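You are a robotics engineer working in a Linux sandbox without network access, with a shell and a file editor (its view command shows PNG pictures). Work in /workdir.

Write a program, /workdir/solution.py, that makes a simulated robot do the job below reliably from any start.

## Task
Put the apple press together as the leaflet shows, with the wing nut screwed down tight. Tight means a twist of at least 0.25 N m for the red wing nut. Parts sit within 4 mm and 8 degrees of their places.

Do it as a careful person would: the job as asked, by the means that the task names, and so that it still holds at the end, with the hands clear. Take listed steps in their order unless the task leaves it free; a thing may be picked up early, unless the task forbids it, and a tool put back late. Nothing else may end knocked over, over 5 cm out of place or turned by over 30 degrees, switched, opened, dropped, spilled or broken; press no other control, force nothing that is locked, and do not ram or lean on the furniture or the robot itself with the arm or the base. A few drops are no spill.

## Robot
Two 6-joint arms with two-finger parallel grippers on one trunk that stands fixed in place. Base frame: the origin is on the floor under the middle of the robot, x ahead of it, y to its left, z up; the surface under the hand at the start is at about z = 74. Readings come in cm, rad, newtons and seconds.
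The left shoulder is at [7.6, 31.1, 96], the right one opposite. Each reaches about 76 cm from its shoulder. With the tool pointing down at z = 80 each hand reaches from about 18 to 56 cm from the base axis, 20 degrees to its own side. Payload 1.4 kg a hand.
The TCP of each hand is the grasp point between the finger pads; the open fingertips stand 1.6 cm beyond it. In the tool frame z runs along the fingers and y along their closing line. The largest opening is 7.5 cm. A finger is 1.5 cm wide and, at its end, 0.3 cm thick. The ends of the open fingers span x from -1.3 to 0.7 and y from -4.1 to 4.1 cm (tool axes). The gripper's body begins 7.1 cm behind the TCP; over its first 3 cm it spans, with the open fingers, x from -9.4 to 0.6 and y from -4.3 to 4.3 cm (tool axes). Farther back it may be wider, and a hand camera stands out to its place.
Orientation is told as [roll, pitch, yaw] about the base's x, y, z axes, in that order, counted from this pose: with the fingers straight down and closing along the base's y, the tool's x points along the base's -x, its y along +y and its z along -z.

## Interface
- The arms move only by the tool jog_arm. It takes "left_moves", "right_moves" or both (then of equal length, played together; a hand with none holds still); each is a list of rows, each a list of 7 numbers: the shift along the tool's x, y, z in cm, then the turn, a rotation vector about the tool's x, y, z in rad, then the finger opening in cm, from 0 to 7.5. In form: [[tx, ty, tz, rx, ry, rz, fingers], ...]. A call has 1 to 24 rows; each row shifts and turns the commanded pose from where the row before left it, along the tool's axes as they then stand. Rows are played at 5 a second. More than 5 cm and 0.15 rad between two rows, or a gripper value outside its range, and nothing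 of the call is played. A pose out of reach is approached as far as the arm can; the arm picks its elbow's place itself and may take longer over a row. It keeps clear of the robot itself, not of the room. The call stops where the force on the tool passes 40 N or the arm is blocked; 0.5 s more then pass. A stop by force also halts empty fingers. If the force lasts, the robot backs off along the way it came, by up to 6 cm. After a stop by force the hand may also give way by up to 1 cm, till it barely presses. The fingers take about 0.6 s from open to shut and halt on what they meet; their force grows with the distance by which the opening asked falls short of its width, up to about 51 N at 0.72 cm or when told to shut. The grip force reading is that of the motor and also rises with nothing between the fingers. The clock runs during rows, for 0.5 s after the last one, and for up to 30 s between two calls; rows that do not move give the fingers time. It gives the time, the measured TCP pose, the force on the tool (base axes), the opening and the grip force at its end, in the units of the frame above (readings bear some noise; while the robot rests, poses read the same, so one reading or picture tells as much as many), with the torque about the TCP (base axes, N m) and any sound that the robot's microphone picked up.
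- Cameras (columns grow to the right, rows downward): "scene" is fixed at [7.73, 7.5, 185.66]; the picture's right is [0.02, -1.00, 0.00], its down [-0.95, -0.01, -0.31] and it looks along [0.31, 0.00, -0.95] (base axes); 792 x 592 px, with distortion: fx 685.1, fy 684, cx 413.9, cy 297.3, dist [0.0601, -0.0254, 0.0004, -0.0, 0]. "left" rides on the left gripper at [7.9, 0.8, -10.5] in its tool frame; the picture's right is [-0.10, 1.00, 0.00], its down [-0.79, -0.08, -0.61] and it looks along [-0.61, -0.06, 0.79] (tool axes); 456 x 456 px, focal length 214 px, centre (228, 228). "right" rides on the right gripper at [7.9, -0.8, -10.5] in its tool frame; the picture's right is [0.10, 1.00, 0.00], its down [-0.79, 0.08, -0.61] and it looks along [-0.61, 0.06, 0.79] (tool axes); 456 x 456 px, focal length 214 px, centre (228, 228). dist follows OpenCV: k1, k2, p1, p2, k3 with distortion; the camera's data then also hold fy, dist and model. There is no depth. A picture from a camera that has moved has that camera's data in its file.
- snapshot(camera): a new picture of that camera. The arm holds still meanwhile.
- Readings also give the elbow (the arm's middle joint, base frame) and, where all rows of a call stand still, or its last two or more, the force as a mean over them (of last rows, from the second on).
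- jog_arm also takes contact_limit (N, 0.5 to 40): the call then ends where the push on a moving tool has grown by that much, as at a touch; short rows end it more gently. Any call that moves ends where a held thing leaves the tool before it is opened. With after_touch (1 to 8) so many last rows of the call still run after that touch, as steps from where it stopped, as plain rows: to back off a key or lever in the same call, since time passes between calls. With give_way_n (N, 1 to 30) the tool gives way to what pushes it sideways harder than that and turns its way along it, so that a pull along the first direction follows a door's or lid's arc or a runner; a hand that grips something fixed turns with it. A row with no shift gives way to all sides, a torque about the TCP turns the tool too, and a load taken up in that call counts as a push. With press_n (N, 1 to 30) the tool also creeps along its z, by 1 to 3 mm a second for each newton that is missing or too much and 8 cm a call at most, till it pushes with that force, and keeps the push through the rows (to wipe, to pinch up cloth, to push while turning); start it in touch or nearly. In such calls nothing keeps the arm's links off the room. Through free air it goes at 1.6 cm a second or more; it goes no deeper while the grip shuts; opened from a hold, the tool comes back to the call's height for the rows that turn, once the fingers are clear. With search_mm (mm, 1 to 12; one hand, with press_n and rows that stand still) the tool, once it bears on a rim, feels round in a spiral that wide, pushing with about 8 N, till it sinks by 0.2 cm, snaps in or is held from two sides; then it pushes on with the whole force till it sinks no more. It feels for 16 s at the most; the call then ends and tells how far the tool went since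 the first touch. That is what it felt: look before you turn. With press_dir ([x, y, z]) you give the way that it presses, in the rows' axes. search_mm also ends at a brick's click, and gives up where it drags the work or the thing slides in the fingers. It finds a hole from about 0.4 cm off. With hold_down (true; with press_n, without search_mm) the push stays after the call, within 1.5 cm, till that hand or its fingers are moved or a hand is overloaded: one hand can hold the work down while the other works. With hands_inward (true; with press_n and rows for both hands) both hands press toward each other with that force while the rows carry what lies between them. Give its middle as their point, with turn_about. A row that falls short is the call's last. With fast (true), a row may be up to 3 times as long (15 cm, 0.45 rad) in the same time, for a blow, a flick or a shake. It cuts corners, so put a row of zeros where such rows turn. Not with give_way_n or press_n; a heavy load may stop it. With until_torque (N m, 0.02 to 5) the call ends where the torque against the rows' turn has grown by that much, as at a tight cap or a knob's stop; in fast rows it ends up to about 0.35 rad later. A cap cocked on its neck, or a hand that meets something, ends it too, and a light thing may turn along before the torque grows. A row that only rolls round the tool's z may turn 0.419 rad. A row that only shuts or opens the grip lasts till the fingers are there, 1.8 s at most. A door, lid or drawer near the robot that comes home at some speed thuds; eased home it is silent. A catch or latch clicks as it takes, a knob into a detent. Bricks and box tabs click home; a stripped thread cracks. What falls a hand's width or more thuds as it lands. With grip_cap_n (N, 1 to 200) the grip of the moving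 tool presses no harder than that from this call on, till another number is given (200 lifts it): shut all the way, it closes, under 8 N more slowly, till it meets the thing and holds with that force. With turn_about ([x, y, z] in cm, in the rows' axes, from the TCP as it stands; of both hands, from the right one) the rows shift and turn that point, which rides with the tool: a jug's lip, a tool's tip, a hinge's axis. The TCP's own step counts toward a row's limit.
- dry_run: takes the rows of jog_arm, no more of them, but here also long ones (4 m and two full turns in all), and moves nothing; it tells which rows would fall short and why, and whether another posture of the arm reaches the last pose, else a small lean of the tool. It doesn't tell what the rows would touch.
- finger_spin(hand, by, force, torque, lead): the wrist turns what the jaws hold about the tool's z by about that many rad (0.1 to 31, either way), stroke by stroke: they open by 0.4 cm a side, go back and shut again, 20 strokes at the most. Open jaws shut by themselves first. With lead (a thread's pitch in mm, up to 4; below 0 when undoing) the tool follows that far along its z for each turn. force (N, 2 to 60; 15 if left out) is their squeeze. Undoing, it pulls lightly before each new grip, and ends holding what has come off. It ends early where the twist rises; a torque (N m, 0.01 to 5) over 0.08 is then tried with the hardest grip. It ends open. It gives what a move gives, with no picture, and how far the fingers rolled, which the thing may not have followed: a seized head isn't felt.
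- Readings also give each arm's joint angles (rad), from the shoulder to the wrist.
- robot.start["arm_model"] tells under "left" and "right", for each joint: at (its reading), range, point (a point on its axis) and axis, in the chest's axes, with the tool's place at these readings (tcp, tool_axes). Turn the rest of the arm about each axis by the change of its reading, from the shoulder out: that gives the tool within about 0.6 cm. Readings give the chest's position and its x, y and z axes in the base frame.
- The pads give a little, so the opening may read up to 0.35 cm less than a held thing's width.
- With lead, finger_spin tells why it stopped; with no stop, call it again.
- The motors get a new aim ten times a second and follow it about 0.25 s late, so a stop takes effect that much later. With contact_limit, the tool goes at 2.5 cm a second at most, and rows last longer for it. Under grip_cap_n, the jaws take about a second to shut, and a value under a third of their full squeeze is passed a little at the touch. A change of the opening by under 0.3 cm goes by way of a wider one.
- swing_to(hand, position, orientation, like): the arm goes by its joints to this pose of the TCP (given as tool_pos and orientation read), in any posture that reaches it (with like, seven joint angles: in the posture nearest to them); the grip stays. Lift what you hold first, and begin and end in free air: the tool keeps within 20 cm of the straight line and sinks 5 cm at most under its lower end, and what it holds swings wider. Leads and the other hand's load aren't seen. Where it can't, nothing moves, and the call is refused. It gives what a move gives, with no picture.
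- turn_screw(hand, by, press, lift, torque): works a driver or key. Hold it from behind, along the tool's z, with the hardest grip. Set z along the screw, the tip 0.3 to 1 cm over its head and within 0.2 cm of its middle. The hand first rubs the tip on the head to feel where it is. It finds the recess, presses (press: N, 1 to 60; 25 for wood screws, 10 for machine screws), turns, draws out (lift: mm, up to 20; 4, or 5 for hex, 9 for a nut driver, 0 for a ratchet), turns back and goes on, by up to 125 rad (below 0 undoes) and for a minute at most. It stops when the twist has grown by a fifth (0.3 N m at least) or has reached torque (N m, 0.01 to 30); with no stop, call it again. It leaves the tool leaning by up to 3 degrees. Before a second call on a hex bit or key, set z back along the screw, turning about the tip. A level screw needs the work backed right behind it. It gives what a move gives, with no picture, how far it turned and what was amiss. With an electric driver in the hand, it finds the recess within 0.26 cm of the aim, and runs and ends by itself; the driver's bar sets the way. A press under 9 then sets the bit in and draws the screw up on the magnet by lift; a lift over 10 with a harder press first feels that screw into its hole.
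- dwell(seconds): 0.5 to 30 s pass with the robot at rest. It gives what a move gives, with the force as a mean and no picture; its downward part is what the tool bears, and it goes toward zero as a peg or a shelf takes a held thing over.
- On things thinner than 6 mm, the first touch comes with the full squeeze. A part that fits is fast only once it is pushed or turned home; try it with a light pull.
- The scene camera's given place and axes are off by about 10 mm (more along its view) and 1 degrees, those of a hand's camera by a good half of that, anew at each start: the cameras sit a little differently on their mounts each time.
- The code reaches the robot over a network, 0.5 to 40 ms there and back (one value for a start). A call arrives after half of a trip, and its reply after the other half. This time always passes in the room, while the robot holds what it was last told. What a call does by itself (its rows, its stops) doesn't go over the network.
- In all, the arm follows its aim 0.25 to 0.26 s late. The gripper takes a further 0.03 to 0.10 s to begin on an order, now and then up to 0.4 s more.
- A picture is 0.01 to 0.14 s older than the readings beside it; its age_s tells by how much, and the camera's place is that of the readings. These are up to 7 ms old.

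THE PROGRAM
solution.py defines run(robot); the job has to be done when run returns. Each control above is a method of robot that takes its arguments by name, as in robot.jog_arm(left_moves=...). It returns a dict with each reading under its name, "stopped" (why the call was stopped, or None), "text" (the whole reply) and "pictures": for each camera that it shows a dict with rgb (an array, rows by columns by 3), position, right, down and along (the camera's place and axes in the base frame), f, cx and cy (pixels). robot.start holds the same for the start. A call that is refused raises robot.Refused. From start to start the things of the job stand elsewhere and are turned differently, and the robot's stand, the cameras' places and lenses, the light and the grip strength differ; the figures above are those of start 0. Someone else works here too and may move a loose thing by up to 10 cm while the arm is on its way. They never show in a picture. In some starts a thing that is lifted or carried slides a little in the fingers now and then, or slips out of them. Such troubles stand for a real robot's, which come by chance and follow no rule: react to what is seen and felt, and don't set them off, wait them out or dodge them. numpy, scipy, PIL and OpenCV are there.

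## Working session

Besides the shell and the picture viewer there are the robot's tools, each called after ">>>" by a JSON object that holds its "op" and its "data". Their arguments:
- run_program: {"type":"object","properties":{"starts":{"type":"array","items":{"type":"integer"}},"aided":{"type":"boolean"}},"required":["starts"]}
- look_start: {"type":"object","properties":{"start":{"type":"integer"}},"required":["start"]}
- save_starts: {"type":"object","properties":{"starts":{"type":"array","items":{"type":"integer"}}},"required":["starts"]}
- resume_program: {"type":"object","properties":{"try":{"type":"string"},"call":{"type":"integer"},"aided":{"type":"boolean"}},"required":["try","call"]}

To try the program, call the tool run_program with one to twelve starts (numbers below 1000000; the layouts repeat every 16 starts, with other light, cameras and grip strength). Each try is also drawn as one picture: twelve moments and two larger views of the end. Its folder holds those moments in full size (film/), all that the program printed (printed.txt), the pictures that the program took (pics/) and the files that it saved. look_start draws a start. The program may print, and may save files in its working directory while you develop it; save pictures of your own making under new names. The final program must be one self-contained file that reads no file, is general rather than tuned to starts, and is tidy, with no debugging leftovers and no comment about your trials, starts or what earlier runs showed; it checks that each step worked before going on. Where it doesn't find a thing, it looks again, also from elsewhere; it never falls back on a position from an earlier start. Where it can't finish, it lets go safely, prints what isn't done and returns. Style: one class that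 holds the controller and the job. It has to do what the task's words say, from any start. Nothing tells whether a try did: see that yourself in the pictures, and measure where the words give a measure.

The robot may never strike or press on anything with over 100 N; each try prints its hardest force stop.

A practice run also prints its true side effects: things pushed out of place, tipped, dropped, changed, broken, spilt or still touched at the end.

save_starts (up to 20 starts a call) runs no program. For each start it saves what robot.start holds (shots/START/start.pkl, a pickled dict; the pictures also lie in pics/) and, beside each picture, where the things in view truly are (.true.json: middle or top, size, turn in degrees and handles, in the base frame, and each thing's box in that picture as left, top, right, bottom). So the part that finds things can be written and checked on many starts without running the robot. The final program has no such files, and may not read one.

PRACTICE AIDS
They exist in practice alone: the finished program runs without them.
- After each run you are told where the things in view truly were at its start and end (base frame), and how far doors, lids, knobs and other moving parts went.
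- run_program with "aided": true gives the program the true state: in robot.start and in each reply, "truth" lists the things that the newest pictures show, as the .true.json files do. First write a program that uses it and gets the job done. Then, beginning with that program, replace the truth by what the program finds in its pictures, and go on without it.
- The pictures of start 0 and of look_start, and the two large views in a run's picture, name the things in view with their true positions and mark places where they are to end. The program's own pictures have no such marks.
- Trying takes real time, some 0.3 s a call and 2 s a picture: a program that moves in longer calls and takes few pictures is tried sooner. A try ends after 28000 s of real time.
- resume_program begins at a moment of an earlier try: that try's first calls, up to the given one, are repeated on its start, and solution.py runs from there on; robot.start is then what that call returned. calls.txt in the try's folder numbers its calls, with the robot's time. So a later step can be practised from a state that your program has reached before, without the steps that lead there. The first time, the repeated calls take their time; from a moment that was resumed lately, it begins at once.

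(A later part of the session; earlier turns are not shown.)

```bash
cd /workdir && wc -l src/*.py dev.py && cat src/a_geo.py
```

```text
   349 src/a_geo.py
   501 src/b_vis.py
   493 src/c_job.py
   489 src/d_job.py
     9 src/z_run.py
   119 dev.py
  1960 total
"""Builds the apple press: ten staves, hoop, plate, two spacers, collar and wing nut.

Lengths are in cm and angles in rad, in the robot's base frame. Poses are 4 x 4 matrices.
"""
from collections import Counter
from itertools import product
from types import SimpleNamespace

import cv2
import numpy as np
from scipy.linalg import block_diag
from scipy.ndimage import uniform_filter
from scipy.sparse.csgraph import dijkstra
from scipy.spatial.transform import Rotation

HANDS = ("left", "right")
SIDE = {"left": 1.0, "right": -1.0}
OTHER = {"left": "right", "right": "left"}
UP = np.array([0.0, 0.0, 1.0])
DEG = np.pi / 180

# The press. Heights hold for a table top at TABLE.
TABLE = 74.0
FLOOR, RING_TOP, RIM_TOP, SPINDLE_TOP = 78.0, 79.6, 79.4, 91.75
SOCKET_RADIUS, TRAY_RADIUS, SPINDLE_RADIUS = 5.8, 9.9, 0.6
STAVE = np.array([0.6, 1.4, 5.0])
RACK, RACK_FLOOR = np.array([10.5, 5.6, 1.4]), 75.0
NUT_START, NUT_SEAT, PITCH = 91.52, 90.5, 0.175

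# The arm.
UPPER, FORE, FORE_BEND = 26.4, np.hypot(24.5, 6.0), np.arctan2(6.0, 24.5)
JOINT_LOW = np.array([-2.5, -1.536, 0.24, -1.536, -1.536, -2.059])
JOINT_HIGH = np.array([2.5, 2.059, 3.054, 1.536, 1.536, 2.059])
OPEN = 7.5


# ---------------------------------------------------------------- poses and kinematics

def turn(axis, angle):
    """Rotation matrix about one coordinate axis."""
    c, s = np.cos(angle), np.sin(angle)
    i, j = (axis + 1) % 3, (axis + 2) % 3
    matrix = np.eye(3)
    matrix[i, i], matrix[i, j], matrix[j, i], matrix[j, j] = c, -s, s, c
    return matrix


def pose(position=(0, 0, 0), rotation=None):
    matrix = np.eye(4)
    matrix[:3, 3] = position
    if rotation is not None:
        matrix[:3, :3] = rotation
    return matrix


def upright(x, y, z, yaw=0.0):
    return pose((x, y, z), turn(2, yaw))


def inverse(frame):
    return pose(-frame[:3, :3].T @ frame[:3, 3], frame[:3, :3].T)


def carry(frame, points):
    return np.asarray(points, float) @ frame[:3, :3].T + frame[:3, 3]


def shifted(frame, shift):
    return pose(frame[:3, 3] + shift, frame[:3, :3])


def small(step):
    """Pose made of a shift and a rotation vector."""
    return pose(step[:3], cv2.Rodrigues(np.array(step[3:6], float))[0])


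def steps(frame):
    """The shift and the rotation vector of a pose."""
    return np.r_[frame[:3, 3], Rotation.from_matrix(frame[:3, :3]).as_rotvec()]


def nudged(frame, step):
    """The frame shifted, and turned about its own origin, in the base's axes."""
    return pose(frame[:3, 3] + step[:3], small(step)[:3, :3] @ frame[:3, :3])


def nudge_between(frame, other):
    return steps(pose(other[:3, 3] - frame[:3, 3], other[:3, :3] @ frame[:3, :3].T))


def unit(vectors):
    return vectors / (np.linalg.norm(vectors, axis=-1, keepdims=True) + 1e-9)


def yaw_of(frame):
    return np.arctan2(frame[1, 0], frame[0, 0])


def lean_of(frame):
    return np.arccos(np.clip(frame[2, 2], -1, 1))


def wrap(angle, period=2 * np.pi):
    return (angle + period / 2) % period - period / 2


def bearing(hand, point):
    """The direction of a point from the arm's shoulder."""
    return np.arctan2(point[1] - 30.0 * SIDE[hand], point[0] - 6.0)


def tool(position, heading, tilt):
    """Tool pose with a level closing line; the fingers tilt from straight down toward the heading."""
    return pose(position, turn(2, heading) @ turn(1, np.pi - tilt))


def chain(hand, q):
    """The tool's pose, and points along the arm, at joint angles q."""
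    rotation = turn(2, q[0])
    shoulder = np.array([6.0, 30.0 * SIDE[hand], 96.0]) + 2.0 * rotation[:, 0]
    rotation = rotation @ turn(1, q[1])
    elbow = shoulder + UPPER * rotation[:, 2]
    rotation = rotation @ turn(1, q[2] - np.pi / 2)
    wrist = elbow + rotation @ [24.5, 0, 6.0]
    rotation = rotation @ turn(1, q[3])
    cross = wrist + 7.4 * rotation[:, 0]
    motor = cross + 6.0 * rotation[:, 2]
    rotation = rotation @ turn(2, q[4]) @ turn(0, q[5])
    frame = pose(cross + rotation @ [16.63, 0, -4.4], rotation @ turn(1, np.pi / 2))
    return frame, np.array([shoulder, elbow, wrist, motor])


def forward(hand, q):
    return chain(hand, q)[0]


def joints(hand, frame):
    """Joint angles for a tool pose, and how many cm of reach are left."""
    x, y, z = frame[:3, :3].T
    cross = frame[:3, 3] - 16.63 * z - 4.4 * x - [6.0, 30.0 * SIDE[hand], 96.0]
    swing = np.arctan2(cross[1], cross[0])
    out = np.array([np.cos(swing), np.sin(swing), 0.0])
    yaw = np.arcsin(np.clip(out[0] * z[1] - out[1] * z[0], -1, 1))
    pitch = np.arctan2(-z[2], z @ out)
    axis = np.sin(pitch) * out + np.cos(pitch) * UP
    far, high = cross @ out - 2.0 - 7.4 * np.cos(pitch), cross[2] + 7.4 * np.sin(pitch)
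    spare = UPPER + FORE - np.hypot(far, high)
    span = np.clip(np.hypot(far, high), 2.0, UPPER + FORE - 1e-6)
    lift = np.pi / 2 - np.arctan2(high, far) - np.arccos((UPPER**2 + span**2 - FORE**2) / (2 * UPPER * span))
    elbow = np.pi + FORE_BEND - np.arccos((UPPER**2 + FORE**2 - span**2) / (2 * UPPER * FORE))
    q = np.array([swing, lift, elbow, wrap(pitch - lift - elbow + np.pi / 2), yaw, np.arctan2(y @ axis, -x @ axis)])
    return q, spare


def ease(hand, frame):
    """Positive where a pose lies well inside the arm's range; 1 and more is comfortable."""
    q, spare = joints(hand, frame)
    limits = min((q - JOINT_LOW).min(), (JOINT_HIGH - q).min(), 1.35 - abs(q[4]))
    return min((spare - 0.5) / 2.0, (limits - 0.07) / 0.15)


# ---------------------------------------------------------------- solids and clearance

def box(frame, half, tint=(0, 0, 0)):
    """A box. Its tint is a mix of red, green and blue that is higher on it than around it."""
    return SimpleNamespace(frame=frame, half=np.asarray(half, float), bore=None, tint=tint)


def prism(frame, profile, half_thickness, tint=(0, 0, 0)):
    """A convex profile in the frame's x and z, drawn out along y. For clearances it counts as its box."""
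    profile = np.insert(np.array(profile, float), 1, 0, axis=1)
    middle = (profile.max(0) + profile.min(0)) / 2
    solid = box(frame @ pose(middle), profile.max(0) - middle + [0, half_thickness, 0], tint)
    solid.profile = profile - middle
    return solid


def faces(solid):
    """The corners of a box's or prism's profile and its planes: one from each corner on, and the two ends."""
    corners = getattr(solid, "profile", solid.half * [(1, 0, 1), (1, 0, -1), (-1, 0, -1), (-1, 0, 1)])
    normals = (np.roll(corners, -1, 0) - corners)[:, ::-1] * [-1, 0, 1]
    normals = normals / np.linalg.norm(normals, axis=1, keepdims=True)
    ends = [(0, side, 0, -solid.half[1]) for side in (1, -1)]
    return corners, np.vstack([np.c_[normals, -(normals * corners).sum(1)], ends])


def tube(frame, radius, low, high, bore=0.0, tint=(0, 0, 0)):
    """A cylinder along the frame's z, with a bore."""
    return SimpleNamespace(frame=frame @ pose((0, 0, (low + high) / 2)),
                           half=np.array([radius, radius, (high - low) / 2]), bore=bore, tint=tint)


def rod(start, end, radius):
    along = (end - start) / np.linalg.norm(end - start)
    rotation = turn(2, np.arctan2(along[1], along[0])) @ turn(1, np.arccos(along[2]))
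    return tube(pose(start, rotation), radius, -0.6 * radius, np.linalg.norm(end - start) + 0.6 * radius)


def put(frame, solids):
    return [SimpleNamespace(**{**vars(solid), "frame": frame @ solid.frame}) for solid in solids]


def distance(solid, points):
    """Signed distance of points from a solid."""
    local = (points - solid.frame[:3, 3]) @ solid.frame[:3, :3]
    if solid.bore is None:
        over = np.abs(local) - solid.half
    else:
        radius = np.hypot(local[:, 0], local[:, 1])
        side = np.maximum(radius - solid.half[0], solid.bore - radius if solid.bore else -np.inf)
        over = np.stack([side, np.abs(local[:, 2]) - solid.half[2]], 1)
    return np.sqrt((np.maximum(over, 0) ** 2).sum(1)) + np.minimum(over.max(1), 0)


def skin(solid, spacing=0.9):
    """Balls (x, y, z, radius) on the surface of a solid."""
    ticks = [np.linspace(-h, h, int(np.ceil(2 * h / spacing)) + 1) for h in solid.half]
    if solid.bore is None:
        points = np.array(list(product(*ticks)))
        points = points[(np.abs(points) > solid.half - 1e-6).any(1)]
    else:
        points = np.array([(r * np.cos(a), r * np.sin(a), z) for r in {solid.half[0], solid.bore} - {0}
                           for a in np.linspace(0, 2 * np.pi, int(2 * np.pi * r / spacing) + 4) for z in ticks[2]])
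    return np.c_[carry(solid.frame, points), np.zeros(len(points))]


def finger_section(z):
    """The back edge and the thickness of a finger at height z of the tool."""
    back = np.interp(z, [-6.3, -5.7, -5.0, -4.0, -2.2, 0.0, 1.6], [-9.5, -9.5, -7.0, -5.0, -3.2, -1.55, -0.45])
    return back, np.interp(z, [-5.0, -3.0, -1.2, 0.0, 1.6], [2.45, 1.6, 0.8, 0.6, 0.3])


def gripper_balls():
    """Balls on one shut finger and on the rest of the hand, in the tool frame."""
    finger = []
    for z in np.linspace(1.6, -6.3, 13):
        back, thick = finger_section(z)
        finger += [(x, y, z, 0.0) for x in np.linspace(back, 0.7, int((0.7 - back) / 0.9) + 2) for y in (0, thick)]
    body = skin(box(pose((-4.4, 0, -7.8)), (5.05, 4.3, 1.5)), 1.1)
    rest = [(-4.3, 0, z, 3.1) for z in (-11, -13.5, -16, -18.5)] + [(x, 0, -12.5, 0.9) for x in range(-1, 8)]
    return np.array(finger), np.vstack([body, rest, [(8.7, 0, -12.2, 2.3), (7.9, 0, -10.8, 1.3)]])


FINGER_BALLS, BODY_BALLS = gripper_balls()
FINGERS = box(pose((-1.5, 0, -2.3)), (2.5, 4.6, 4))


def hand_balls(opening):
    finger = FINGER_BALLS + [0, opening / 2, 0, 0]
    return np.vstack([finger, finger * [1, -1, 1, 1], BODY_BALLS])


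def placed(frame, balls):
    return np.c_[carry(frame, balls[:, :3]), balls[:, 3]]


def gaps(balls, solids, enough=3.0):
    """The gap between the balls and each solid, told up to `enough`."""
    points, result = balls[:, :3], np.full(len(solids), float(enough))
    low, high = (points - balls[:, 3:]).min(0), (points + balls[:, 3:]).max(0)
    for k, solid in enumerate(solids):
        middle, extent = solid.frame[:3, 3], np.abs(solid.frame[:3, :3]) @ solid.half + enough
        if (middle - extent < high).all() and (middle + extent > low).all():
            result[k] = min(enough, (distance(solid, points) - balls[:, 3]).min())
    return result


def gap(balls, solids, enough=3.0):
    return gaps(balls, solids, enough).min(initial=enough)


def arm_balls(hand, frame, balls):
    """Balls on the forearm and the wrist, and the given ones on the tool, for a pose of the tool."""
    _, elbow, wrist, motor = chain(hand, joints(hand, frame)[0])[1]
    links = np.vstack([np.linspace(elbow, wrist, 6), np.linspace(wrist, motor, 3)])
    return np.vstack([placed(frame, balls), np.c_[links, np.full(len(links), 4.0)]])


def arm_solids(hand, frame):
    """An arm without its fingers."""
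    points = chain(hand, joints(hand, frame)[0])[1]
    links = [rod(start, end, 4.5) for start, end in zip(points, points[1:])]
    return links + put(frame, [box(pose((-4.4, 0, -7.8)), (5.2, 5.5, 1.8)), tube(pose((-4.3, 0, 0)), 3.3, -21, -8),
                               box(pose((4.5, 0, -12.2)), (6, 1.9, 1.9))])


def route(hand, start, goal, balls, solids, lowly, random):
    """The corners of a way of the tool that keeps clear of the solids, or None. `lowly` is the cost of going high."""
    def room(frame):
        return gap(arm_balls(hand, frame, balls), solids, 5.0)

    def spare(frame):
        if ease(hand, frame) < least:
            return -1.0
        needed = [own + 0.25 * max(0, np.linalg.norm(frame[:3, 3] - end) - 1) for end, own in ends]
        return room(frame) - min(2.5, *needed)

    def clear(first, second):
        change = nudge_between(first, second)
        length, part = np.linalg.norm(change[:3]) + 20 * np.linalg.norm(change[3:]) + 1e-6, 0.0
        while part < 1:
            left = spare(nudged(first, part * change))
            if left < 0:
                return False
            part += max(left, 0.7) / length
        return True

    ends = [(frame[:3, 3], room(frame) - 0.15) for frame in (start, goal)]
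    least = min(0, ease(hand, start), ease(hand, goal)) - 0.1
    low, postures = min(start[2, 3], goal[2, 3]), [joints(hand, frame)[0] for frame in (start, goal)]
    line = [nudged(start, part * nudge_between(start, goal)) for part in np.linspace(0, 1, 6)]
    fresh = [shifted(frame, (low + height - frame[2, 3]) * UP) for frame in line for height in (2.5, 6, 10, 14, 18, 23)]
    fresh += [shifted(frame, height * UP) for frame in (start, goal) for height in (1.5, 4)]
    fresh += [forward(hand, q) for q in np.linspace(*postures, 5)[1:-1]]
    corners, verdicts = [start, goal], {}
    for width in (0.2, 0.4, 0.7, 1.0):
        corners += [frame for frame in fresh if spare(frame) > 0]
        points = np.array(corners)[:, :3, 3]
        turns = Rotation.from_matrix(np.array(corners)[:, :3, :3]).as_quat()
        lengths = np.linalg.norm(points[:, None] - points, axis=2) + 30 * np.arccos(np.minimum(np.abs(turns @ turns.T), 1))
        lengths = 1 + lengths * (1 + lowly * np.maximum((points[:, 2:] + points[:, 2]) / 2 - low, 0))
        for _ in range(200):
            for (a, b), verdict in verdicts.items():
                lengths[a, b] = lengths[b, a] = lengths[a, b] if verdict else np.inf
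            before, way = dijkstra(lengths, indices=1, return_predecessors=True)[1], [0]
            if before[0] < 0:
                break
            while way[-1] != 1:
                way.append(before[way[-1]])
            for leg in zip(way, way[1:]):
                if leg not in verdicts:
                    verdicts[leg] = clear(*(corners[k] for k in leg))
                if not verdicts[leg]:
                    break
            else:
                return [corners[k] for k in way]
        drawn = postures[0] + random.uniform(-0.1, 1.1, (50, 1)) * (postures[1] - postures[0])
        fresh = [forward(hand, q) for q in drawn + width * random.standard_normal((50, 6))]
    return None


def paced(corners):
    """Poses along a way, one to a row, closer together near its ends."""
    legs = [nudge_between(first, second) for first, second in zip(corners, corners[1:])]
    marks = np.cumsum([0] + [max(np.linalg.norm(leg[:3]) / 2.6, np.linalg.norm(leg[3:]) / 0.085, 1e-3) for leg in legs])
    rows = np.arange(1, int(marks[-1]) + 6)
    strides = np.minimum(np.minimum(rows, rows[::-1]), 4)
    parts = np.interp(marks[-1] * strides.cumsum() / strides.sum(), marks, np.arange(len(marks))) * (1 - 1e-9)
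    return [nudged(corners[int(part)], part % 1 * legs[int(part)]) for part in parts]
```

```bash
cd /workdir && cat src/b_vis.py
```

```text
# ---------------------------------------------------------------- pictures

EDGE_BIAS = 0.25  # pixels by which all edges of a thing may show too far in or out


def view_of(picture):
    left, _, right = np.linalg.svd(np.array([picture["right"], picture["down"], picture["along"]]).T)
    given = pose(picture["position"], left @ right)
    return SimpleNamespace(given=given, frame=given, rgb=np.asarray(picture["rgb"], np.float32)[..., :3],
                           focal=np.array([picture["f"], picture.get("fy", picture["f"])]),
                           centre=np.array([picture["cx"], picture["cy"]]) - 0.5, dist=picture.get("dist"))


def project(view, points):
    local = (points - view.frame[:3, 3]) @ view.frame[:3, :3]
    flat = np.clip(local[..., :2] / np.maximum(local[..., 2:], 1e-3), -3, 3)
    if view.dist is not None:
        k1, k2, p1, p2, k3 = view.dist
        x, y = flat[..., 0], flat[..., 1]
        r = np.minimum(x * x + y * y, 1.5)
        scale = 1 + r * (k1 + r * (k2 + r * k3))
        flat = np.stack([x * scale + 2 * p1 * x * y + p2 * (r + 2 * x * x),
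                         y * scale + p1 * (r + 2 * y * y) + 2 * p2 * x * y], -1)
    return view.centre + view.focal * flat


def in_picture(view, pixels, border=4):
    return ((pixels > border) & (pixels < np.array(view.rgb.shape[1::-1]) - 1 - border)).all(-1)


def sample(image, pixels):
    pixels = pixels.astype(np.float32)
    return cv2.remap(image, pixels[..., 0], pixels[..., 1], cv2.INTER_CUBIC, borderMode=cv2.BORDER_REPLICATE)


def hides(solid, eye, points, margin=0.1):
    """Which points the solid hides from the eye."""
    start = carry(inverse(solid.frame), eye)
    ray = (points - eye) @ solid.frame[:3, :3]
    near, far = np.zeros(len(ray)), 1 - 0.1 / np.linalg.norm(ray, axis=1)
    if solid.bore is None:
        planes = solid.planes if hasattr(solid, "planes") else faces(solid)[1]
    else:
        planes = np.array([[0, 0, 1, -solid.half[2]], [0, 0, -1, -solid.half[2]]])
        a, b = (ray[:, :2] ** 2).sum(1) + 1e-9, ray[:, :2] @ start[:2]
        square = b * b - a * (start[:2] @ start[:2] - (solid.half[0] + margin) ** 2)
        root = np.sqrt(np.maximum(square, 0))
        near, far = np.maximum(near, (-b - root) / a), np.minimum(far, (root - b) / a)
    rate = ray @ planes[:, :3].T
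    crossing = (margin - planes[:, :3] @ start - planes[:, 3]) / np.where(np.abs(rate) < 1e-9, 1e-9, rate)
    near = np.maximum(near, np.where(rate <= -1e-9, crossing, -np.inf).max(1))
    far = np.minimum(far, np.where(rate > -1e-9, crossing, np.inf).min(1))
    hit = near < far
    if solid.bore:
        ends = [np.linalg.norm(start[:2] + t[:, None] * ray[:, :2], axis=1) for t in (near, far)]
        hit &= np.maximum(*ends) > solid.bore - margin
    return hit


def hidden(solids, eye, points, margin=0.1):
    covered = np.zeros(len(points), bool)
    for solid in solids:
        covered |= hides(solid, eye, points, margin)
    return covered


def shown(view, points, screens):
    """Which points lie in a picture with nothing in front of them."""
    eye = view.frame[:3, 3]
    seen = in_picture(view, project(view, points)) & ((points - eye) @ view.frame[:3, 2] > 1)
    seen[seen] = ~hidden(screens, eye, points[seen], 0.2)
    return seen


def hand_screens(frame, opening):
    """A hand's body and fingers, as they stand in a camera's way."""
    screens = [box(frame @ pose((-4.3, 0, -7.9)), (5.3, 4.4 + opening / 4, 1.9)),
               tube(frame @ pose((-4.3, 0, 0)), 3.2, -20, -8)]
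    for side in (1, -1):
        finger = box(frame @ pose((0, side * opening / 2, 0)), (0, 0, 0))
        finger.planes = np.array([[1, 0, 0.06, -1.0], [0, -side, 0, 0], [0, 0, 1, -1.6], [0, 0, -1, -7],
                                  [-0.81, 0, 0.586, -1.32], [0, 0.95 * side, 0.3, -0.85]])
        screens.append(finger)
    return screens


# An edge sample is a row of: point, tangent, way into the thing, tint (all zero: any change of colour).

def line_edges(start, end, inward, tint, spacing):
    start, end = np.asarray(start, float), np.asarray(end, float)
    length = np.linalg.norm(end - start)
    count = max(3, int(length / spacing))
    along = np.linspace(0.22, length - 0.22, count)[:, None] / length
    return np.c_[start + along * (end - start), np.tile(np.r_[(end - start) / length, inward, tint], (count, 1))]


def circle_edges(radius, z, inward, tint, spacing):
    angle = np.linspace(0, 2 * np.pi, max(20, int(2 * np.pi * radius / spacing)), endpoint=False)
    out = np.c_[np.cos(angle), np.sin(angle), 0 * angle]
    return np.c_[radius * out + z * UP, np.cross(UP, out), inward * -out, np.tile(tint, (len(out), 1))]


def box_edges(solid, eye, spacing):
    corners, planes = faces(solid)
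    sides, across, lines, found = planes[:-2, :3], solid.half * [0, 1, 0], [], []
    for k, corner in enumerate(corners):
        lines.append((corner - across, corner + across, sides[k - 1], sides[k]))
        lines += [(corner + way * across, corners[k + 1 - len(corners)] + way * across, sides[k], np.array([0, way, 0]))
                  for way in (1, -1)]
    for start, end, first, second in lines:
        sight = (eye - (start + end) / 2) / np.linalg.norm(eye - (start + end) / 2)
        least, most = sorted([sight @ first, sight @ second])
        if np.linalg.norm(end - start) > 0.55 and most > 0 and (least <= 0 or least > 0.12 and first @ second < 0.3):
            inward, tint = (-(first + second), solid.tint) if least <= 0 else (first - second, (0, 0, 0))
            found.append(line_edges(start, end, inward, tint, spacing))
    return found


def tube_edges(solid, eye, spacing):
    radius, high = solid.half[0], solid.half[2]
    found = []
    for end in (1, -1):
        rim = circle_edges(radius, end * high, 1, solid.tint, spacing)
        wall_seen = ((rim[:, :3] - eye) * rim[:, 6:9]).sum(1) > 0
        face_seen = end * eye[2] > high
        rim[:, 8] = -end
        if face_seen:
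            rim[wall_seen, 8], rim[wall_seen, 9:] = end, 0
            if solid.bore:
                found.append(circle_edges(solid.bore, end * high, -1, (0, 0, 0), spacing))
        found.append(rim[wall_seen | face_seen])
    away = np.hypot(eye[0], eye[1])
    if away > radius and high > 0.3:
        for side in (1, -1):
            out = turn(2, np.arctan2(eye[1], eye[0]) + side * np.arccos(radius / away))[:, 0]
            found.append(line_edges(radius * out - high * UP, radius * out + high * UP, -out, solid.tint, spacing))
    return found


def moved_edges(frame, edges):
    rotation = frame[:3, :3].T
    return np.c_[carry(frame, edges[:, :3]), edges[:, 3:6] @ rotation, edges[:, 6:9] @ rotation, edges[:, 9:]]


def outline(solids, eye, spacing=0.45):
    """Samples of the edges that solids show to the eye."""
    found = []
    for solid in solids:
        maker = box_edges if solid.bore is None else tube_edges
        parts = maker(solid, carry(inverse(solid.frame), eye), spacing)
        edges = moved_edges(solid.frame, np.vstack(parts + [np.zeros((0, 12))]))
        found.append(edges[~hidden([other for other in solids if other is not solid], eye, edges[:, :3], 0.04)])
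    return np.vstack(found)


def traced(view, frame, shape, screens):
    """The visible edges of a shape: pixels, inward normals, tints and how the pixels follow a nudge."""
    eye = view.frame[:3, 3]
    edges = moved_edges(frame, shape(carry(inverse(frame), eye)))
    edges = edges[in_picture(view, project(view, edges[:, :3])) & ~hidden(screens, eye, edges[:, :3], 0.15)]
    points = edges[:, :3]
    pixels = project(view, points)
    slope = np.stack([project(view, points + 0.01 * axis) - pixels for axis in np.eye(3)], -1) / 0.01
    tangent, inward = (np.einsum("nij,nj->ni", slope, edges[:, k:k + 3]) for k in (3, 6))
    normal = tangent[:, ::-1] * [-1, 1] / (np.linalg.norm(tangent, axis=1, keepdims=True) + 1e-9)
    normal *= np.where((normal * inward).sum(1) < 0, -1, 1)[:, None]
    follow = np.concatenate([slope, np.cross((points - frame[:3, 3])[:, None], slope)], -1)
    return pixels, normal, edges[:, 9:], follow


def edge_offsets(view, pixels, normal, tint, reach):
    """How far along its normal the picture's edge lies from each sample, and how strong it is."""
    ticks = np.arange(-reach - 0.75, reach + 0.76, 0.25)
    line = pixels[:, None] + ticks[:, None] * normal[:, None]
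    across = normal[:, None, ::-1] * [-1, 1]
    profile = sum(sample(view.rgb, line + k * across) for k in (-1, 0, 1)) / 3
    change = profile[:, 4:] - profile[:, :-4]
    size = np.linalg.norm(change, axis=2) / np.sqrt(3)
    signed = (change * tint[:, None]).sum(2)
    strength = np.where(tint.any(1)[:, None], np.clip(2 * signed, 0, size), size)
    strength = strength * 100 / (profile.mean((1, 2))[:, None] + 50)
    before, here, after = strength[:, :-2], strength[:, 1:-1], strength[:, 2:]
    ticks = ticks[3:-3]
    merit = np.where((here > before) & (here >= after), np.sqrt(here) * np.exp(-0.7 * (ticks / reach) ** 2), 0)
    pick = np.arange(len(pixels)), merit.argmax(1)
    bend = np.minimum(before[pick] - 2 * here[pick] + after[pick], -1e-6)
    offset = ticks[pick[1]] + 0.125 * np.clip((before[pick] - after[pick]) / bend, -1, 1)
    return offset, np.where(merit[pick] > 0, here[pick], 0)


def rough_nudges(view, pixels, normal, tint, follow, doubt, random):
    """The nudges within the doubt that lay the samples best on the picture's edges."""
    soft = cv2.GaussianBlur(view.rgb, (0, 0), 1.1)
    scale = 100 / 8 / (cv2.blur(soft.mean(2), (9, 9))[..., None] + 50)
    slopes = np.concatenate([cv2.Sobel(soft, -1, 1, 0) * scale, cv2.Sobel(soft, -1, 0, 1) * scale], 2)
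    slopes = (slopes / (np.linalg.norm(slopes, axis=2, keepdims=True) + 4.0)).reshape(-1, 6)
    some = random.permutation(len(pixels))[:160]
    pixels, normal, tint, follow = pixels[some], normal[some].astype(np.float32), tint[some], follow[some]
    signed, tint = tint.any(1), (tint / (np.linalg.norm(tint, axis=1, keepdims=True) + 1e-9)).astype(np.float32)
    root, (rows, columns) = np.linalg.cholesky(doubt), view.rgb.shape[:2]
    motion = (follow @ root).reshape(-1, 6)

    def merit(draws):
        at = np.rint(pixels + (draws @ motion.T).reshape(len(draws), -1, 2)).astype(np.int32)
        found = slopes[np.clip(at[..., 1], 0, rows - 1) * columns + np.clip(at[..., 0], 0, columns - 1)]
        across = found[..., :3] * normal[:, :1] + found[..., 3:] * normal[:, 1:]
        size = np.sqrt((across**2).sum(2))
        size -= 0.7 * np.sqrt(np.maximum((found**2).sum(2) - size**2, 0))
        agreement = np.where(signed, np.minimum(3 * (across * tint).sum(2), size), size)
        return np.maximum(agreement, -0.1).mean(1) - 0.003 * (draws**2).sum(1)

    spread, axes = np.linalg.eigh(motion.T @ motion / len(pixels))
    spread = np.sqrt(np.maximum(spread, 1e-9))
    count = int(np.clip(12 * np.maximum(spread / 1.2, 1).prod(), 200, 9000))
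    draws = np.vstack([np.zeros(6), 1.25 * random.standard_normal((count, 6))])
    merits = np.concatenate([merit(draws[k:k + 1000]) for k in range(0, len(draws), 1000)])
    for keep, width in ((40, 2.0), (24, 1.4), (16, 1.0), (10, 0.7), (6, 0.5)):
        best = np.argsort(-merits)[:keep]
        draws, merits = draws[best], merits[best]
        trials = draws[:, None] + (random.standard_normal((keep, 40, 6)) * np.minimum(0.5, width / spread)) @ axes.T
        trials[:, 0] = draws
        results = merit(trials.reshape(-1, 6)).reshape(keep, -1)
        draws, merits = trials[np.arange(keep), results.argmax(1)], results.max(1)
    return draws[np.argsort(-merits)[:2]] @ root.T


def fit(view, frame, shape, doubt, screens=()):
    """Finds a shape near a pose whose nudge has the covariance `doubt`.

    Gives the pose, what doubt is left, and the share of the visible samples that lie on an edge.
    """
    best = SimpleNamespace(frame=frame, doubt=doubt, share=0.0, count=0, merit=-np.inf)
    trace = traced(view, frame, shape, screens)
    if len(trace[0]) < 12:
        return best
    firmness = np.linalg.inv(doubt)
    for step in [*rough_nudges(view, *trace, doubt, np.random.default_rng(0)), np.zeros(6)]:
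        for reach in (3.0, 2.0, 1.5, 1.25, 1.25):
            pixels, normal, tint, follow = traced(view, nudged(frame, step), shape, screens)
            if len(pixels) < 12:
                break
            offset, strength = edge_offsets(view, pixels, normal, tint, reach)
            slope, change = np.c_[np.einsum("ni,nij->nj", normal, follow), np.ones(len(pixels))], np.zeros(7)
            for _ in range(4):
                miss = offset - slope @ change
                weight = 3.0 * strength**2 / (strength**2 + 36) / (1 + (3.0 * miss / reach) ** 2) ** 2
                left = np.linalg.inv(block_diag(firmness, EDGE_BIAS**-2) + slope.T @ (weight[:, None] * slope))
                change = left @ (slope.T @ (weight * offset) - np.r_[firmness @ step, 0])
            step = step + change[:6]
        else:
            good = strength**2 / (strength**2 + 9) * np.exp(-((offset - slope @ change) / 0.7) ** 2)
            merit = good.sum() / (len(good) + 20) - 0.003 * (step @ firmness @ step + (change[6] / EDGE_BIAS) ** 2)
            if merit > best.merit:
                best = SimpleNamespace(frame=nudged(frame, step), doubt=left[:6, :6], share=good.mean(), count=len(good),
                                       merit=merit)
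    return best


def spread(shift, lean, axes=np.eye(3), pivot=(0, 0, 0)):
    """Covariance of a nudge, from the deviations of its shift and of its turn about a pivot, along given axes."""
    both = np.kron(np.eye(2), axes)
    both[:3, 3:] = np.cross(pivot, axes.T).T
    return both @ np.diag(np.r_[np.broadcast_to(shift, 3), np.broadcast_to(lean, 3)] ** 2) @ both.T


# ---------------------------------------------------------------- the parts

def inner_points(solids, count=80):
    points = np.random.default_rng(0).uniform(-7.5, 7.5, (100000, 3))
    return points[np.min([distance(solid, points) for solid in solids], 0) < -0.15][:count]


HERE = np.eye(4)
HALF_TURNS = [upright(0, 0, 0, yaw) for yaw in (0, np.pi)]
ALL_TURNS = [upright(0, 0, 0, yaw * DEG) for yaw in range(0, 360, 5)]
REDDISH, WARM, GREENISH, BRIGHT = (1, 0, 0), (1, 0, -1), (-1, 1, 0), (0.33, 0.33, 0.33)
SOCKETS = [upright(0, 0, 0, np.pi / 2 + k * np.pi / 5) @ pose((SOCKET_RADIUS, 0, FLOOR + STAVE[2] - RING_TOP))
           for k in range(10)]
RACK_PLACES = [pose((4.2 * column, 3.0 * row, RACK_FLOOR + STAVE[2] - TABLE))
               for row in (-1, 1) for column in range(-2, 3)]
SPINDLE = tube(HERE, SPINDLE_RADIUS, FLOOR - RING_TOP, SPINDLE_TOP - RING_TOP)
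BASE_SOLIDS = [tube(HERE, TRAY_RADIUS, TABLE - RING_TOP, 0), box(pose((-11, 0, -1.3)), (1.5, 1.8, 1.1)), SPINDLE]
RACK_SOLID = box(pose((0, 0, RACK[2])), RACK, (0, 1, -1))
LEAFLET = box(pose(rotation=turn(1, 0.51)) @ pose((0, 0, 15.1)), (0.05, 21.0, 15.1), BRIGHT)
WING = [(1.15, 1.87), (1.96, 3.0), (2.68, 3.0), (3.0, 2.75), (3.0, 1.65), (2.06, 0.53), (1.15, 0.42)]
FIXTURES = ("base", "leaflet", "rack")
SOLIDS = {
    "base": BASE_SOLIDS,
    "leaflet": [LEAFLET],
    "rack": [RACK_SOLID],
    "stave": [box(HERE, STAVE - 0.02)],
    "hoop": [tube(HERE, 7.1, 0, 1.9, 4.75)],
    "plate": [tube(HERE, 4.5, 0, 1.8, 0.65, WARM), tube(HERE, 2.0, 1.8, 4.3, 0.65)],
    "spacer": [tube(HERE, 2.6, 0, 3.5, 0.65, WARM)],
    "collar": [tube(HERE, 1.8, 0, 1.2, 0.65, (0, 1, -1))],
    "nut": [tube(HERE, 1.25, 0, 1.85, 0.6, (1, -1, 0)), *(prism(turned, WING, 0.35, (1, -1, 0)) for turned in HALF_TURNS)],
}
SKINS = {kind: np.vstack([skin(solid) for solid in solids]) for kind, solids in SOLIDS.items() if kind not in FIXTURES}
BODIES = {kind: inner_points(SOLIDS[kind]) for kind in SKINS}
# What turns a part into itself: about its axis, and end for end.
TURNS = {kind: HALF_TURNS if kind in ("stave", "nut") else ALL_TURNS for kind in SKINS}
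FLIPS = {kind: pose(2 * SOLIDS[kind][0].frame[:3, 3], turn(0, np.pi)) for kind in ("stave", "spacer", "collar")}


def place(kind, frame, mouth, play=0.4):
    """Where a part goes, in the base's frame, the height over it at which it enters, and how far off it may sit."""
    return SimpleNamespace(kind=kind, frame=frame, mouth=mouth, play=play)


PLACES = [place("stave", socket, RING_TOP - FLOOR, 0.5) for socket in SOCKETS]
PLACES += [place("hoop", pose((0, 0, 86.35 - RING_TOP)), 1.65)]
PLACES += [place(kind, pose((0, 0, seat - RING_TOP)), SPINDLE_TOP - seat)
           for kind, seat in (("plate", FLOOR), ("spacer", 82.3), ("spacer", 85.8), ("collar", 89.3), ("nut", NUT_START))]


def flat_base_edges():
    """The edges on top of the socket ring and of the tray's rim."""
    wide, side = np.tan(np.pi / 10), []
    for radius, half, way in ((6.8, 6.8 * wide, -1), (4.82, 4.82 * wide, 1), (6.445, 1.44, 1), (5.165, 1.44, -1)):
        side.append(line_edges((radius, -half, 0), (radius, half, 0), (way, 0, 0), REDDISH, 0.55))
    side += [line_edges((5.25, 1.44 * way, 0), (6.35, 1.44 * way, 0), (0, way, 0), REDDISH, 0.5) for way in (1, -1)]
    ring = [moved_edges(upright(0, 0, 0, yaw_of(socket)), np.vstack(side)) for socket in SOCKETS]
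    return np.vstack(ring + [circle_edges(9.5, RIM_TOP - RING_TOP, -1, (0, 1, 0), 0.7)])


FLAT_BASE_EDGES = flat_base_edges()


def base_shape(eye):
    rim = circle_edges(TRAY_RADIUS, RIM_TOP - RING_TOP, 1, GREENISH, 0.5)
    edges = np.vstack([FLAT_BASE_EDGES, rim[((rim[:, :3] - eye) * rim[:, 6:9]).sum(1) < 0]])
    edges = edges[(edges[:, 0] > -9) | (np.abs(edges[:, 1]) > 2.2)]
    return np.vstack([edges[~hides(SPINDLE, eye, edges[:, :3], 0.15)], outline([SPINDLE], eye)])


def shape_of(solids, spacing=0.45):
    return lambda eye: outline(solids, eye, spacing)


# ---------------------------------------------------------------- finding things by colour

CELL = 0.3
GRID = np.dstack(np.meshgrid(np.arange(18, 90, CELL), np.arange(-54, 54, CELL), indexing="ij"))
PATCH = np.dstack(np.meshgrid(*[np.arange(-85, 86) * CELL] * 2, [0.0], indexing="ij")).reshape(-1, 3)
# The height at which a thing shows, the range of its colour and its footprint.
LOOKS = {
    "base": (79.0, (-9, -9, -9), (-0.4, 9, 9), tube(HERE, TRAY_RADIUS, -1, 1, 6.8)),
    "rack": (76.8, (0.06, -9, -9), (0.34, -0.22, 9), box(HERE, RACK)),
    "stave": (79.0, (0.02, -1.3, -0.8), (0.3, -0.11, 9), box(HERE, STAVE)),
    "hoop": (75.6, (-0.22, -0.08, -0.4), (-0.05, 0.22, 0.45), tube(HERE, 7.1, -1, 1, 4.75)),
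    "plate": (75.2, (0.22, -9, -9), (0.6, -0.3, 9), tube(HERE, 4.5, -1, 1, 2.0)),
    "spacer": (76.0, (0.22, -9, -9), (0.6, -0.3, 9), tube(HERE, 2.6, -1, 1)),
    "collar": (74.8, (-0.05, -9, -9), (0.24, -0.35, 9), tube(HERE, 1.8, -1, 1)),
    "nut": (75.5, (0.8, -9, -9), (9, 9, 9), box(HERE, (2.6, 0.8, 1))),
}


def colour_match(view, kind, screens):
    """For each pixel, from 1 where it has a thing's colour to -1 where it hasn't.

    Colours are logs of red/green, blue/green and green, counted from the bare table's.
    """
    _, low, high, _ = LOOKS[kind]
    logs = np.log(cv2.GaussianBlur(view.rgb, (0, 0), 0.6) + 6)
    colours = logs[..., [0, 2, 1]] - logs[..., [1, 1, 1]] * np.float32([1, 1, 0])
    table = np.array(list(product(range(26, 71), range(-44, 45), [TABLE + 0.5])))
    bare = sample(colours, project(view, table)[None])[0][shown(view, table, screens)]
    bare = bare[(np.abs(bare[:, 0]) < 0.4) & (bare[:, 2] > 3.5)]
    if not len(bare):
        return 0 * logs[..., 0]
    colours -= np.median(bare, 0)
    return np.clip((np.minimum(colours - low, high - colours) / [0.03, 0.08, 0.15]).min(2), -1, 1).astype(np.float32)


def colour_map(view, kind, screens):
    """Over a level grid: 1 where the picture has a thing's colour, -1 where it hasn't and 0 where it is screened."""
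    points = np.dstack([GRID, np.full(GRID.shape[:2], LOOKS[kind][0])])
    match = sample(colour_match(view, kind, screens), project(view, points))
    return (shown(view, points, screens) * np.sign(match)).astype(np.float32)


def candidates(colours, kind, most=3):
    """Level poses at which a colour map has a patch of the thing's size."""
    height, _, _, footprint = LOOKS[kind]
    seen, match = np.abs(colours), np.maximum(colours, 0)
    yaws = np.arange(0, np.pi, 0.12) if footprint.bore is None else [0.0]
    scores = []
    for yaw in yaws:
        away = distance(footprint, PATCH @ turn(2, yaw)).reshape(171, 171)
        inside, around = (away < 0) / (away < 0).sum(), (np.abs(away - 1.5) < 1) / (np.abs(away - 1.5) < 1).sum()
        covered, visible, spilt = (cv2.filter2D(image, -1, weights, borderType=cv2.BORDER_CONSTANT)
                                   for image, weights in ((match, inside), (seen, inside), (match, around)))
        scores.append(covered / (0.75 * visible + 0.25) - 0.6 * spilt)
    score, turned, found = np.max(scores, 0), np.argmax(scores, 0), []
    while len(found) < most and score.max() > 0.25:
        at = np.unravel_index(score.argmax(), score.shape)
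        found.append(upright(*GRID[at], height, yaws[turned[at]]))
        score[np.linalg.norm(GRID - GRID[at], axis=2) < footprint.half[:2].max() + 1] = 0
    return found


def leaflet_spot(view, base):
    """The level pose beyond the base at which the leaflet's outline best parts a white inside from a darker outside."""
    ticks = np.linspace(-0.9, 0.9, 7)
    rim = np.array([row for way in (1, -1) for tick in ticks for row in ((0, way, tick, 0, way, 0), (0, tick, way, 0, 0, way))])
    sides = [carry(LEAFLET.frame, rim[:, :3] * LEAFLET.half + 0.7 * way * rim[:, 3:]) for way in (-1, 1)]
    spots = GRID[::3, ::3][(np.abs(GRID[::3, ::3] - base[:2, 3] - [18, 0]) < [10, 28]).all(2)]
    spots, eye = np.c_[spots, np.full(len(spots), TABLE)], view.frame[:3, 3]
    whiteness, best = np.log(cv2.GaussianBlur(view.rgb, (0, 0), 1.0).min(2) + 20), (-np.inf, None)
    for yaw in np.arange(-0.5, 0.5, 0.04):
        inner, outer = (spots[:, None] + side @ turn(2, yaw).T for side in sides)
        pixels = project(view, inner), project(view, outer)
        seen = in_picture(view, pixels[0]) & in_picture(view, pixels[1]) & ((inner - eye) @ view.frame[:3, 2] > 1)
        score = (seen * np.clip(sample(whiteness, pixels[0]) - sample(whiteness, pixels[1]), -0.1, 0.25)).sum(1)
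        best = max(best, (score.max(), upright(*spots[score.argmax()], yaw)), key=lambda found: found[0])
    return best[1]


def on_table(view, frame, height):
    """The level pose at a height that shows where the frame does."""
    eye = view.frame[:3, 3]
    ray = frame[:3, 3] - eye
    return upright(*(eye + ray * (height - eye[2]) / ray[2]), yaw_of(frame))


# ---------------------------------------------------------------- finding a part that has fallen

VOXEL, CORNER, VOXELS = 0.5, np.array([20, -54, TABLE - 0.75]), (132, 216, 44)
RESTING = np.array([turn(axis, angle * np.pi / 2) for axis, angle in ((0, 0), (0, 0), (0, 1), (1, 1), (0, 2))])


def new_tally(solids):
    """A count, over the space on and around the solids, of how far pictures speak for a part's being there."""
    points = CORNER + VOXEL * np.indices(VOXELS).reshape(3, -1).T
    free = np.min([distance(solid, points) for solid in solids], 0)
    near = (free > 0) & (free < 7)
    return SimpleNamespace(points=points[near], near=near, support=free[near] < 2.5,
                           votes=np.where(near, 0, np.where(free < -0.2, -4, 0)).astype(np.float32))


def vote(tally, view, kind, screens, alike, tabletop):
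    """Counts a picture in. The part's colour counts little in front of things that are alike, or off the table."""
    seen = shown(view, tally.points, screens)
    points, eye = tally.points[seen], view.frame[:3, 3]
    pixels = np.rint(project(view, points)).astype(int)
    votes = colour_match(view, kind, screens)[pixels[:, 1], pixels[:, 0]]
    rays = points[votes > 0] - eye
    ends = eye + rays * (TABLE - eye[2]) / np.minimum(rays[:, 2:], -1e-3)
    beyond = np.array([cv2.pointPolygonTest(tabletop, end, True) < -12 for end in ends[:, :2].tolist()], bool)
    votes[votes > 0] *= np.where(beyond | hidden(alike, eye, ends, 0.3), 0.3, 1)
    tally.votes[np.flatnonzero(tally.near)[seen]] += np.where(votes > 0, votes, 1.5 * votes)


def likeliest(tally, centre, reach, tried=()):
    """The best-voted point that could bear a part, within reach of a centre and away from those tried, and its votes."""
    votes = uniform_filter(tally.votes.clip(-0.5, 2).reshape(VOXELS), 3).ravel()[tally.near]
    away = np.linalg.norm((tally.points - centre)[:, :2], axis=1)
    wanted = tally.support & (away < reach)
    for spot in tried:
        wanted &= np.linalg.norm(tally.points - spot, axis=1) > 4
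    votes = np.where(wanted, votes / (1 + (away / 30) ** 2), -np.inf)
    return tally.points[votes.argmax()], votes.max()


def votes_for(tally, kind, rotations, positions):
    """The mean vote over the body of a part, for each of many poses."""
    points = positions[..., None, :] + BODIES[kind] @ np.swapaxes(rotations, -1, -2)
    cells = np.rint((points - CORNER) / VOXEL).astype(int)
    return tally.votes[np.ravel_multi_index(np.moveaxis(cells, -1, 0), VOXELS, "clip")].clip(-3, 3).mean(-1)


def guesses(tally, kind, spot, random, most=10):
    """Poses near a spot, unlike each other, in which a part lies low and best fills the well-voted space."""
    def merit(rotations, positions):
        return votes_for(tally, kind, rotations, positions) - 0.05 * (positions + rotations @ body.mean(0))[..., 2]

    body, count = BODIES[kind], 12000
    weights = tally.votes[tally.near].clip(1e-3, 3) ** 3 * (np.linalg.norm(tally.points - spot, axis=1) < 4)
    loose = np.arange(count) % 2 == 0
    rotations = Rotation.from_rotvec(random.uniform(0, 2 * np.pi, (count, 1)) * UP).as_matrix() @ random.choice(RESTING, count)
    rotations[loose] = Rotation.from_quat(random.standard_normal((loose.sum(), 4))).as_matrix()
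    positions = random.choice(tally.points, count, p=weights / weights.sum(dtype=float))
    positions = positions - np.einsum("nij,nj->ni", rotations, random.choice(body, count))
    merits = merit(rotations, positions)
    for keep, width in ((400, 1.0), (200, 0.7), (120, 0.5), (120, 0.3)):
        best = np.concatenate([np.argsort(np.where(loose == sort, -merits, np.inf))[:keep // 2] for sort in (False, True)])
        nudges = width * random.standard_normal((keep, 30, 6)) * (np.arange(30) > 0)[:, None]
        nudges[~loose[best], :, 3:5] = 0
        turns = Rotation.from_rotvec(0.2 * nudges[..., 3:].reshape(-1, 3)).as_matrix().reshape(keep, 30, 3, 3)
        rotations, positions, loose = turns @ rotations[best, None], positions[best, None] + 0.6 * nudges[..., :3], loose[best]
        merits = merit(rotations, positions)
        rotations, positions, merits = (values[np.arange(keep), merits.argmax(1)] for values in (rotations, positions, merits))
    found = []
    for k in np.argsort(0.15 * loose - merits):
        frame = pose(positions[k], rotations[k])
        if all(np.min([distance(solid, carry(frame, body)) for solid in put(other, SOLIDS[kind])], 0).max() > 0.35
               for other in found):
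            found.append(frame)
    return found[:most]
```

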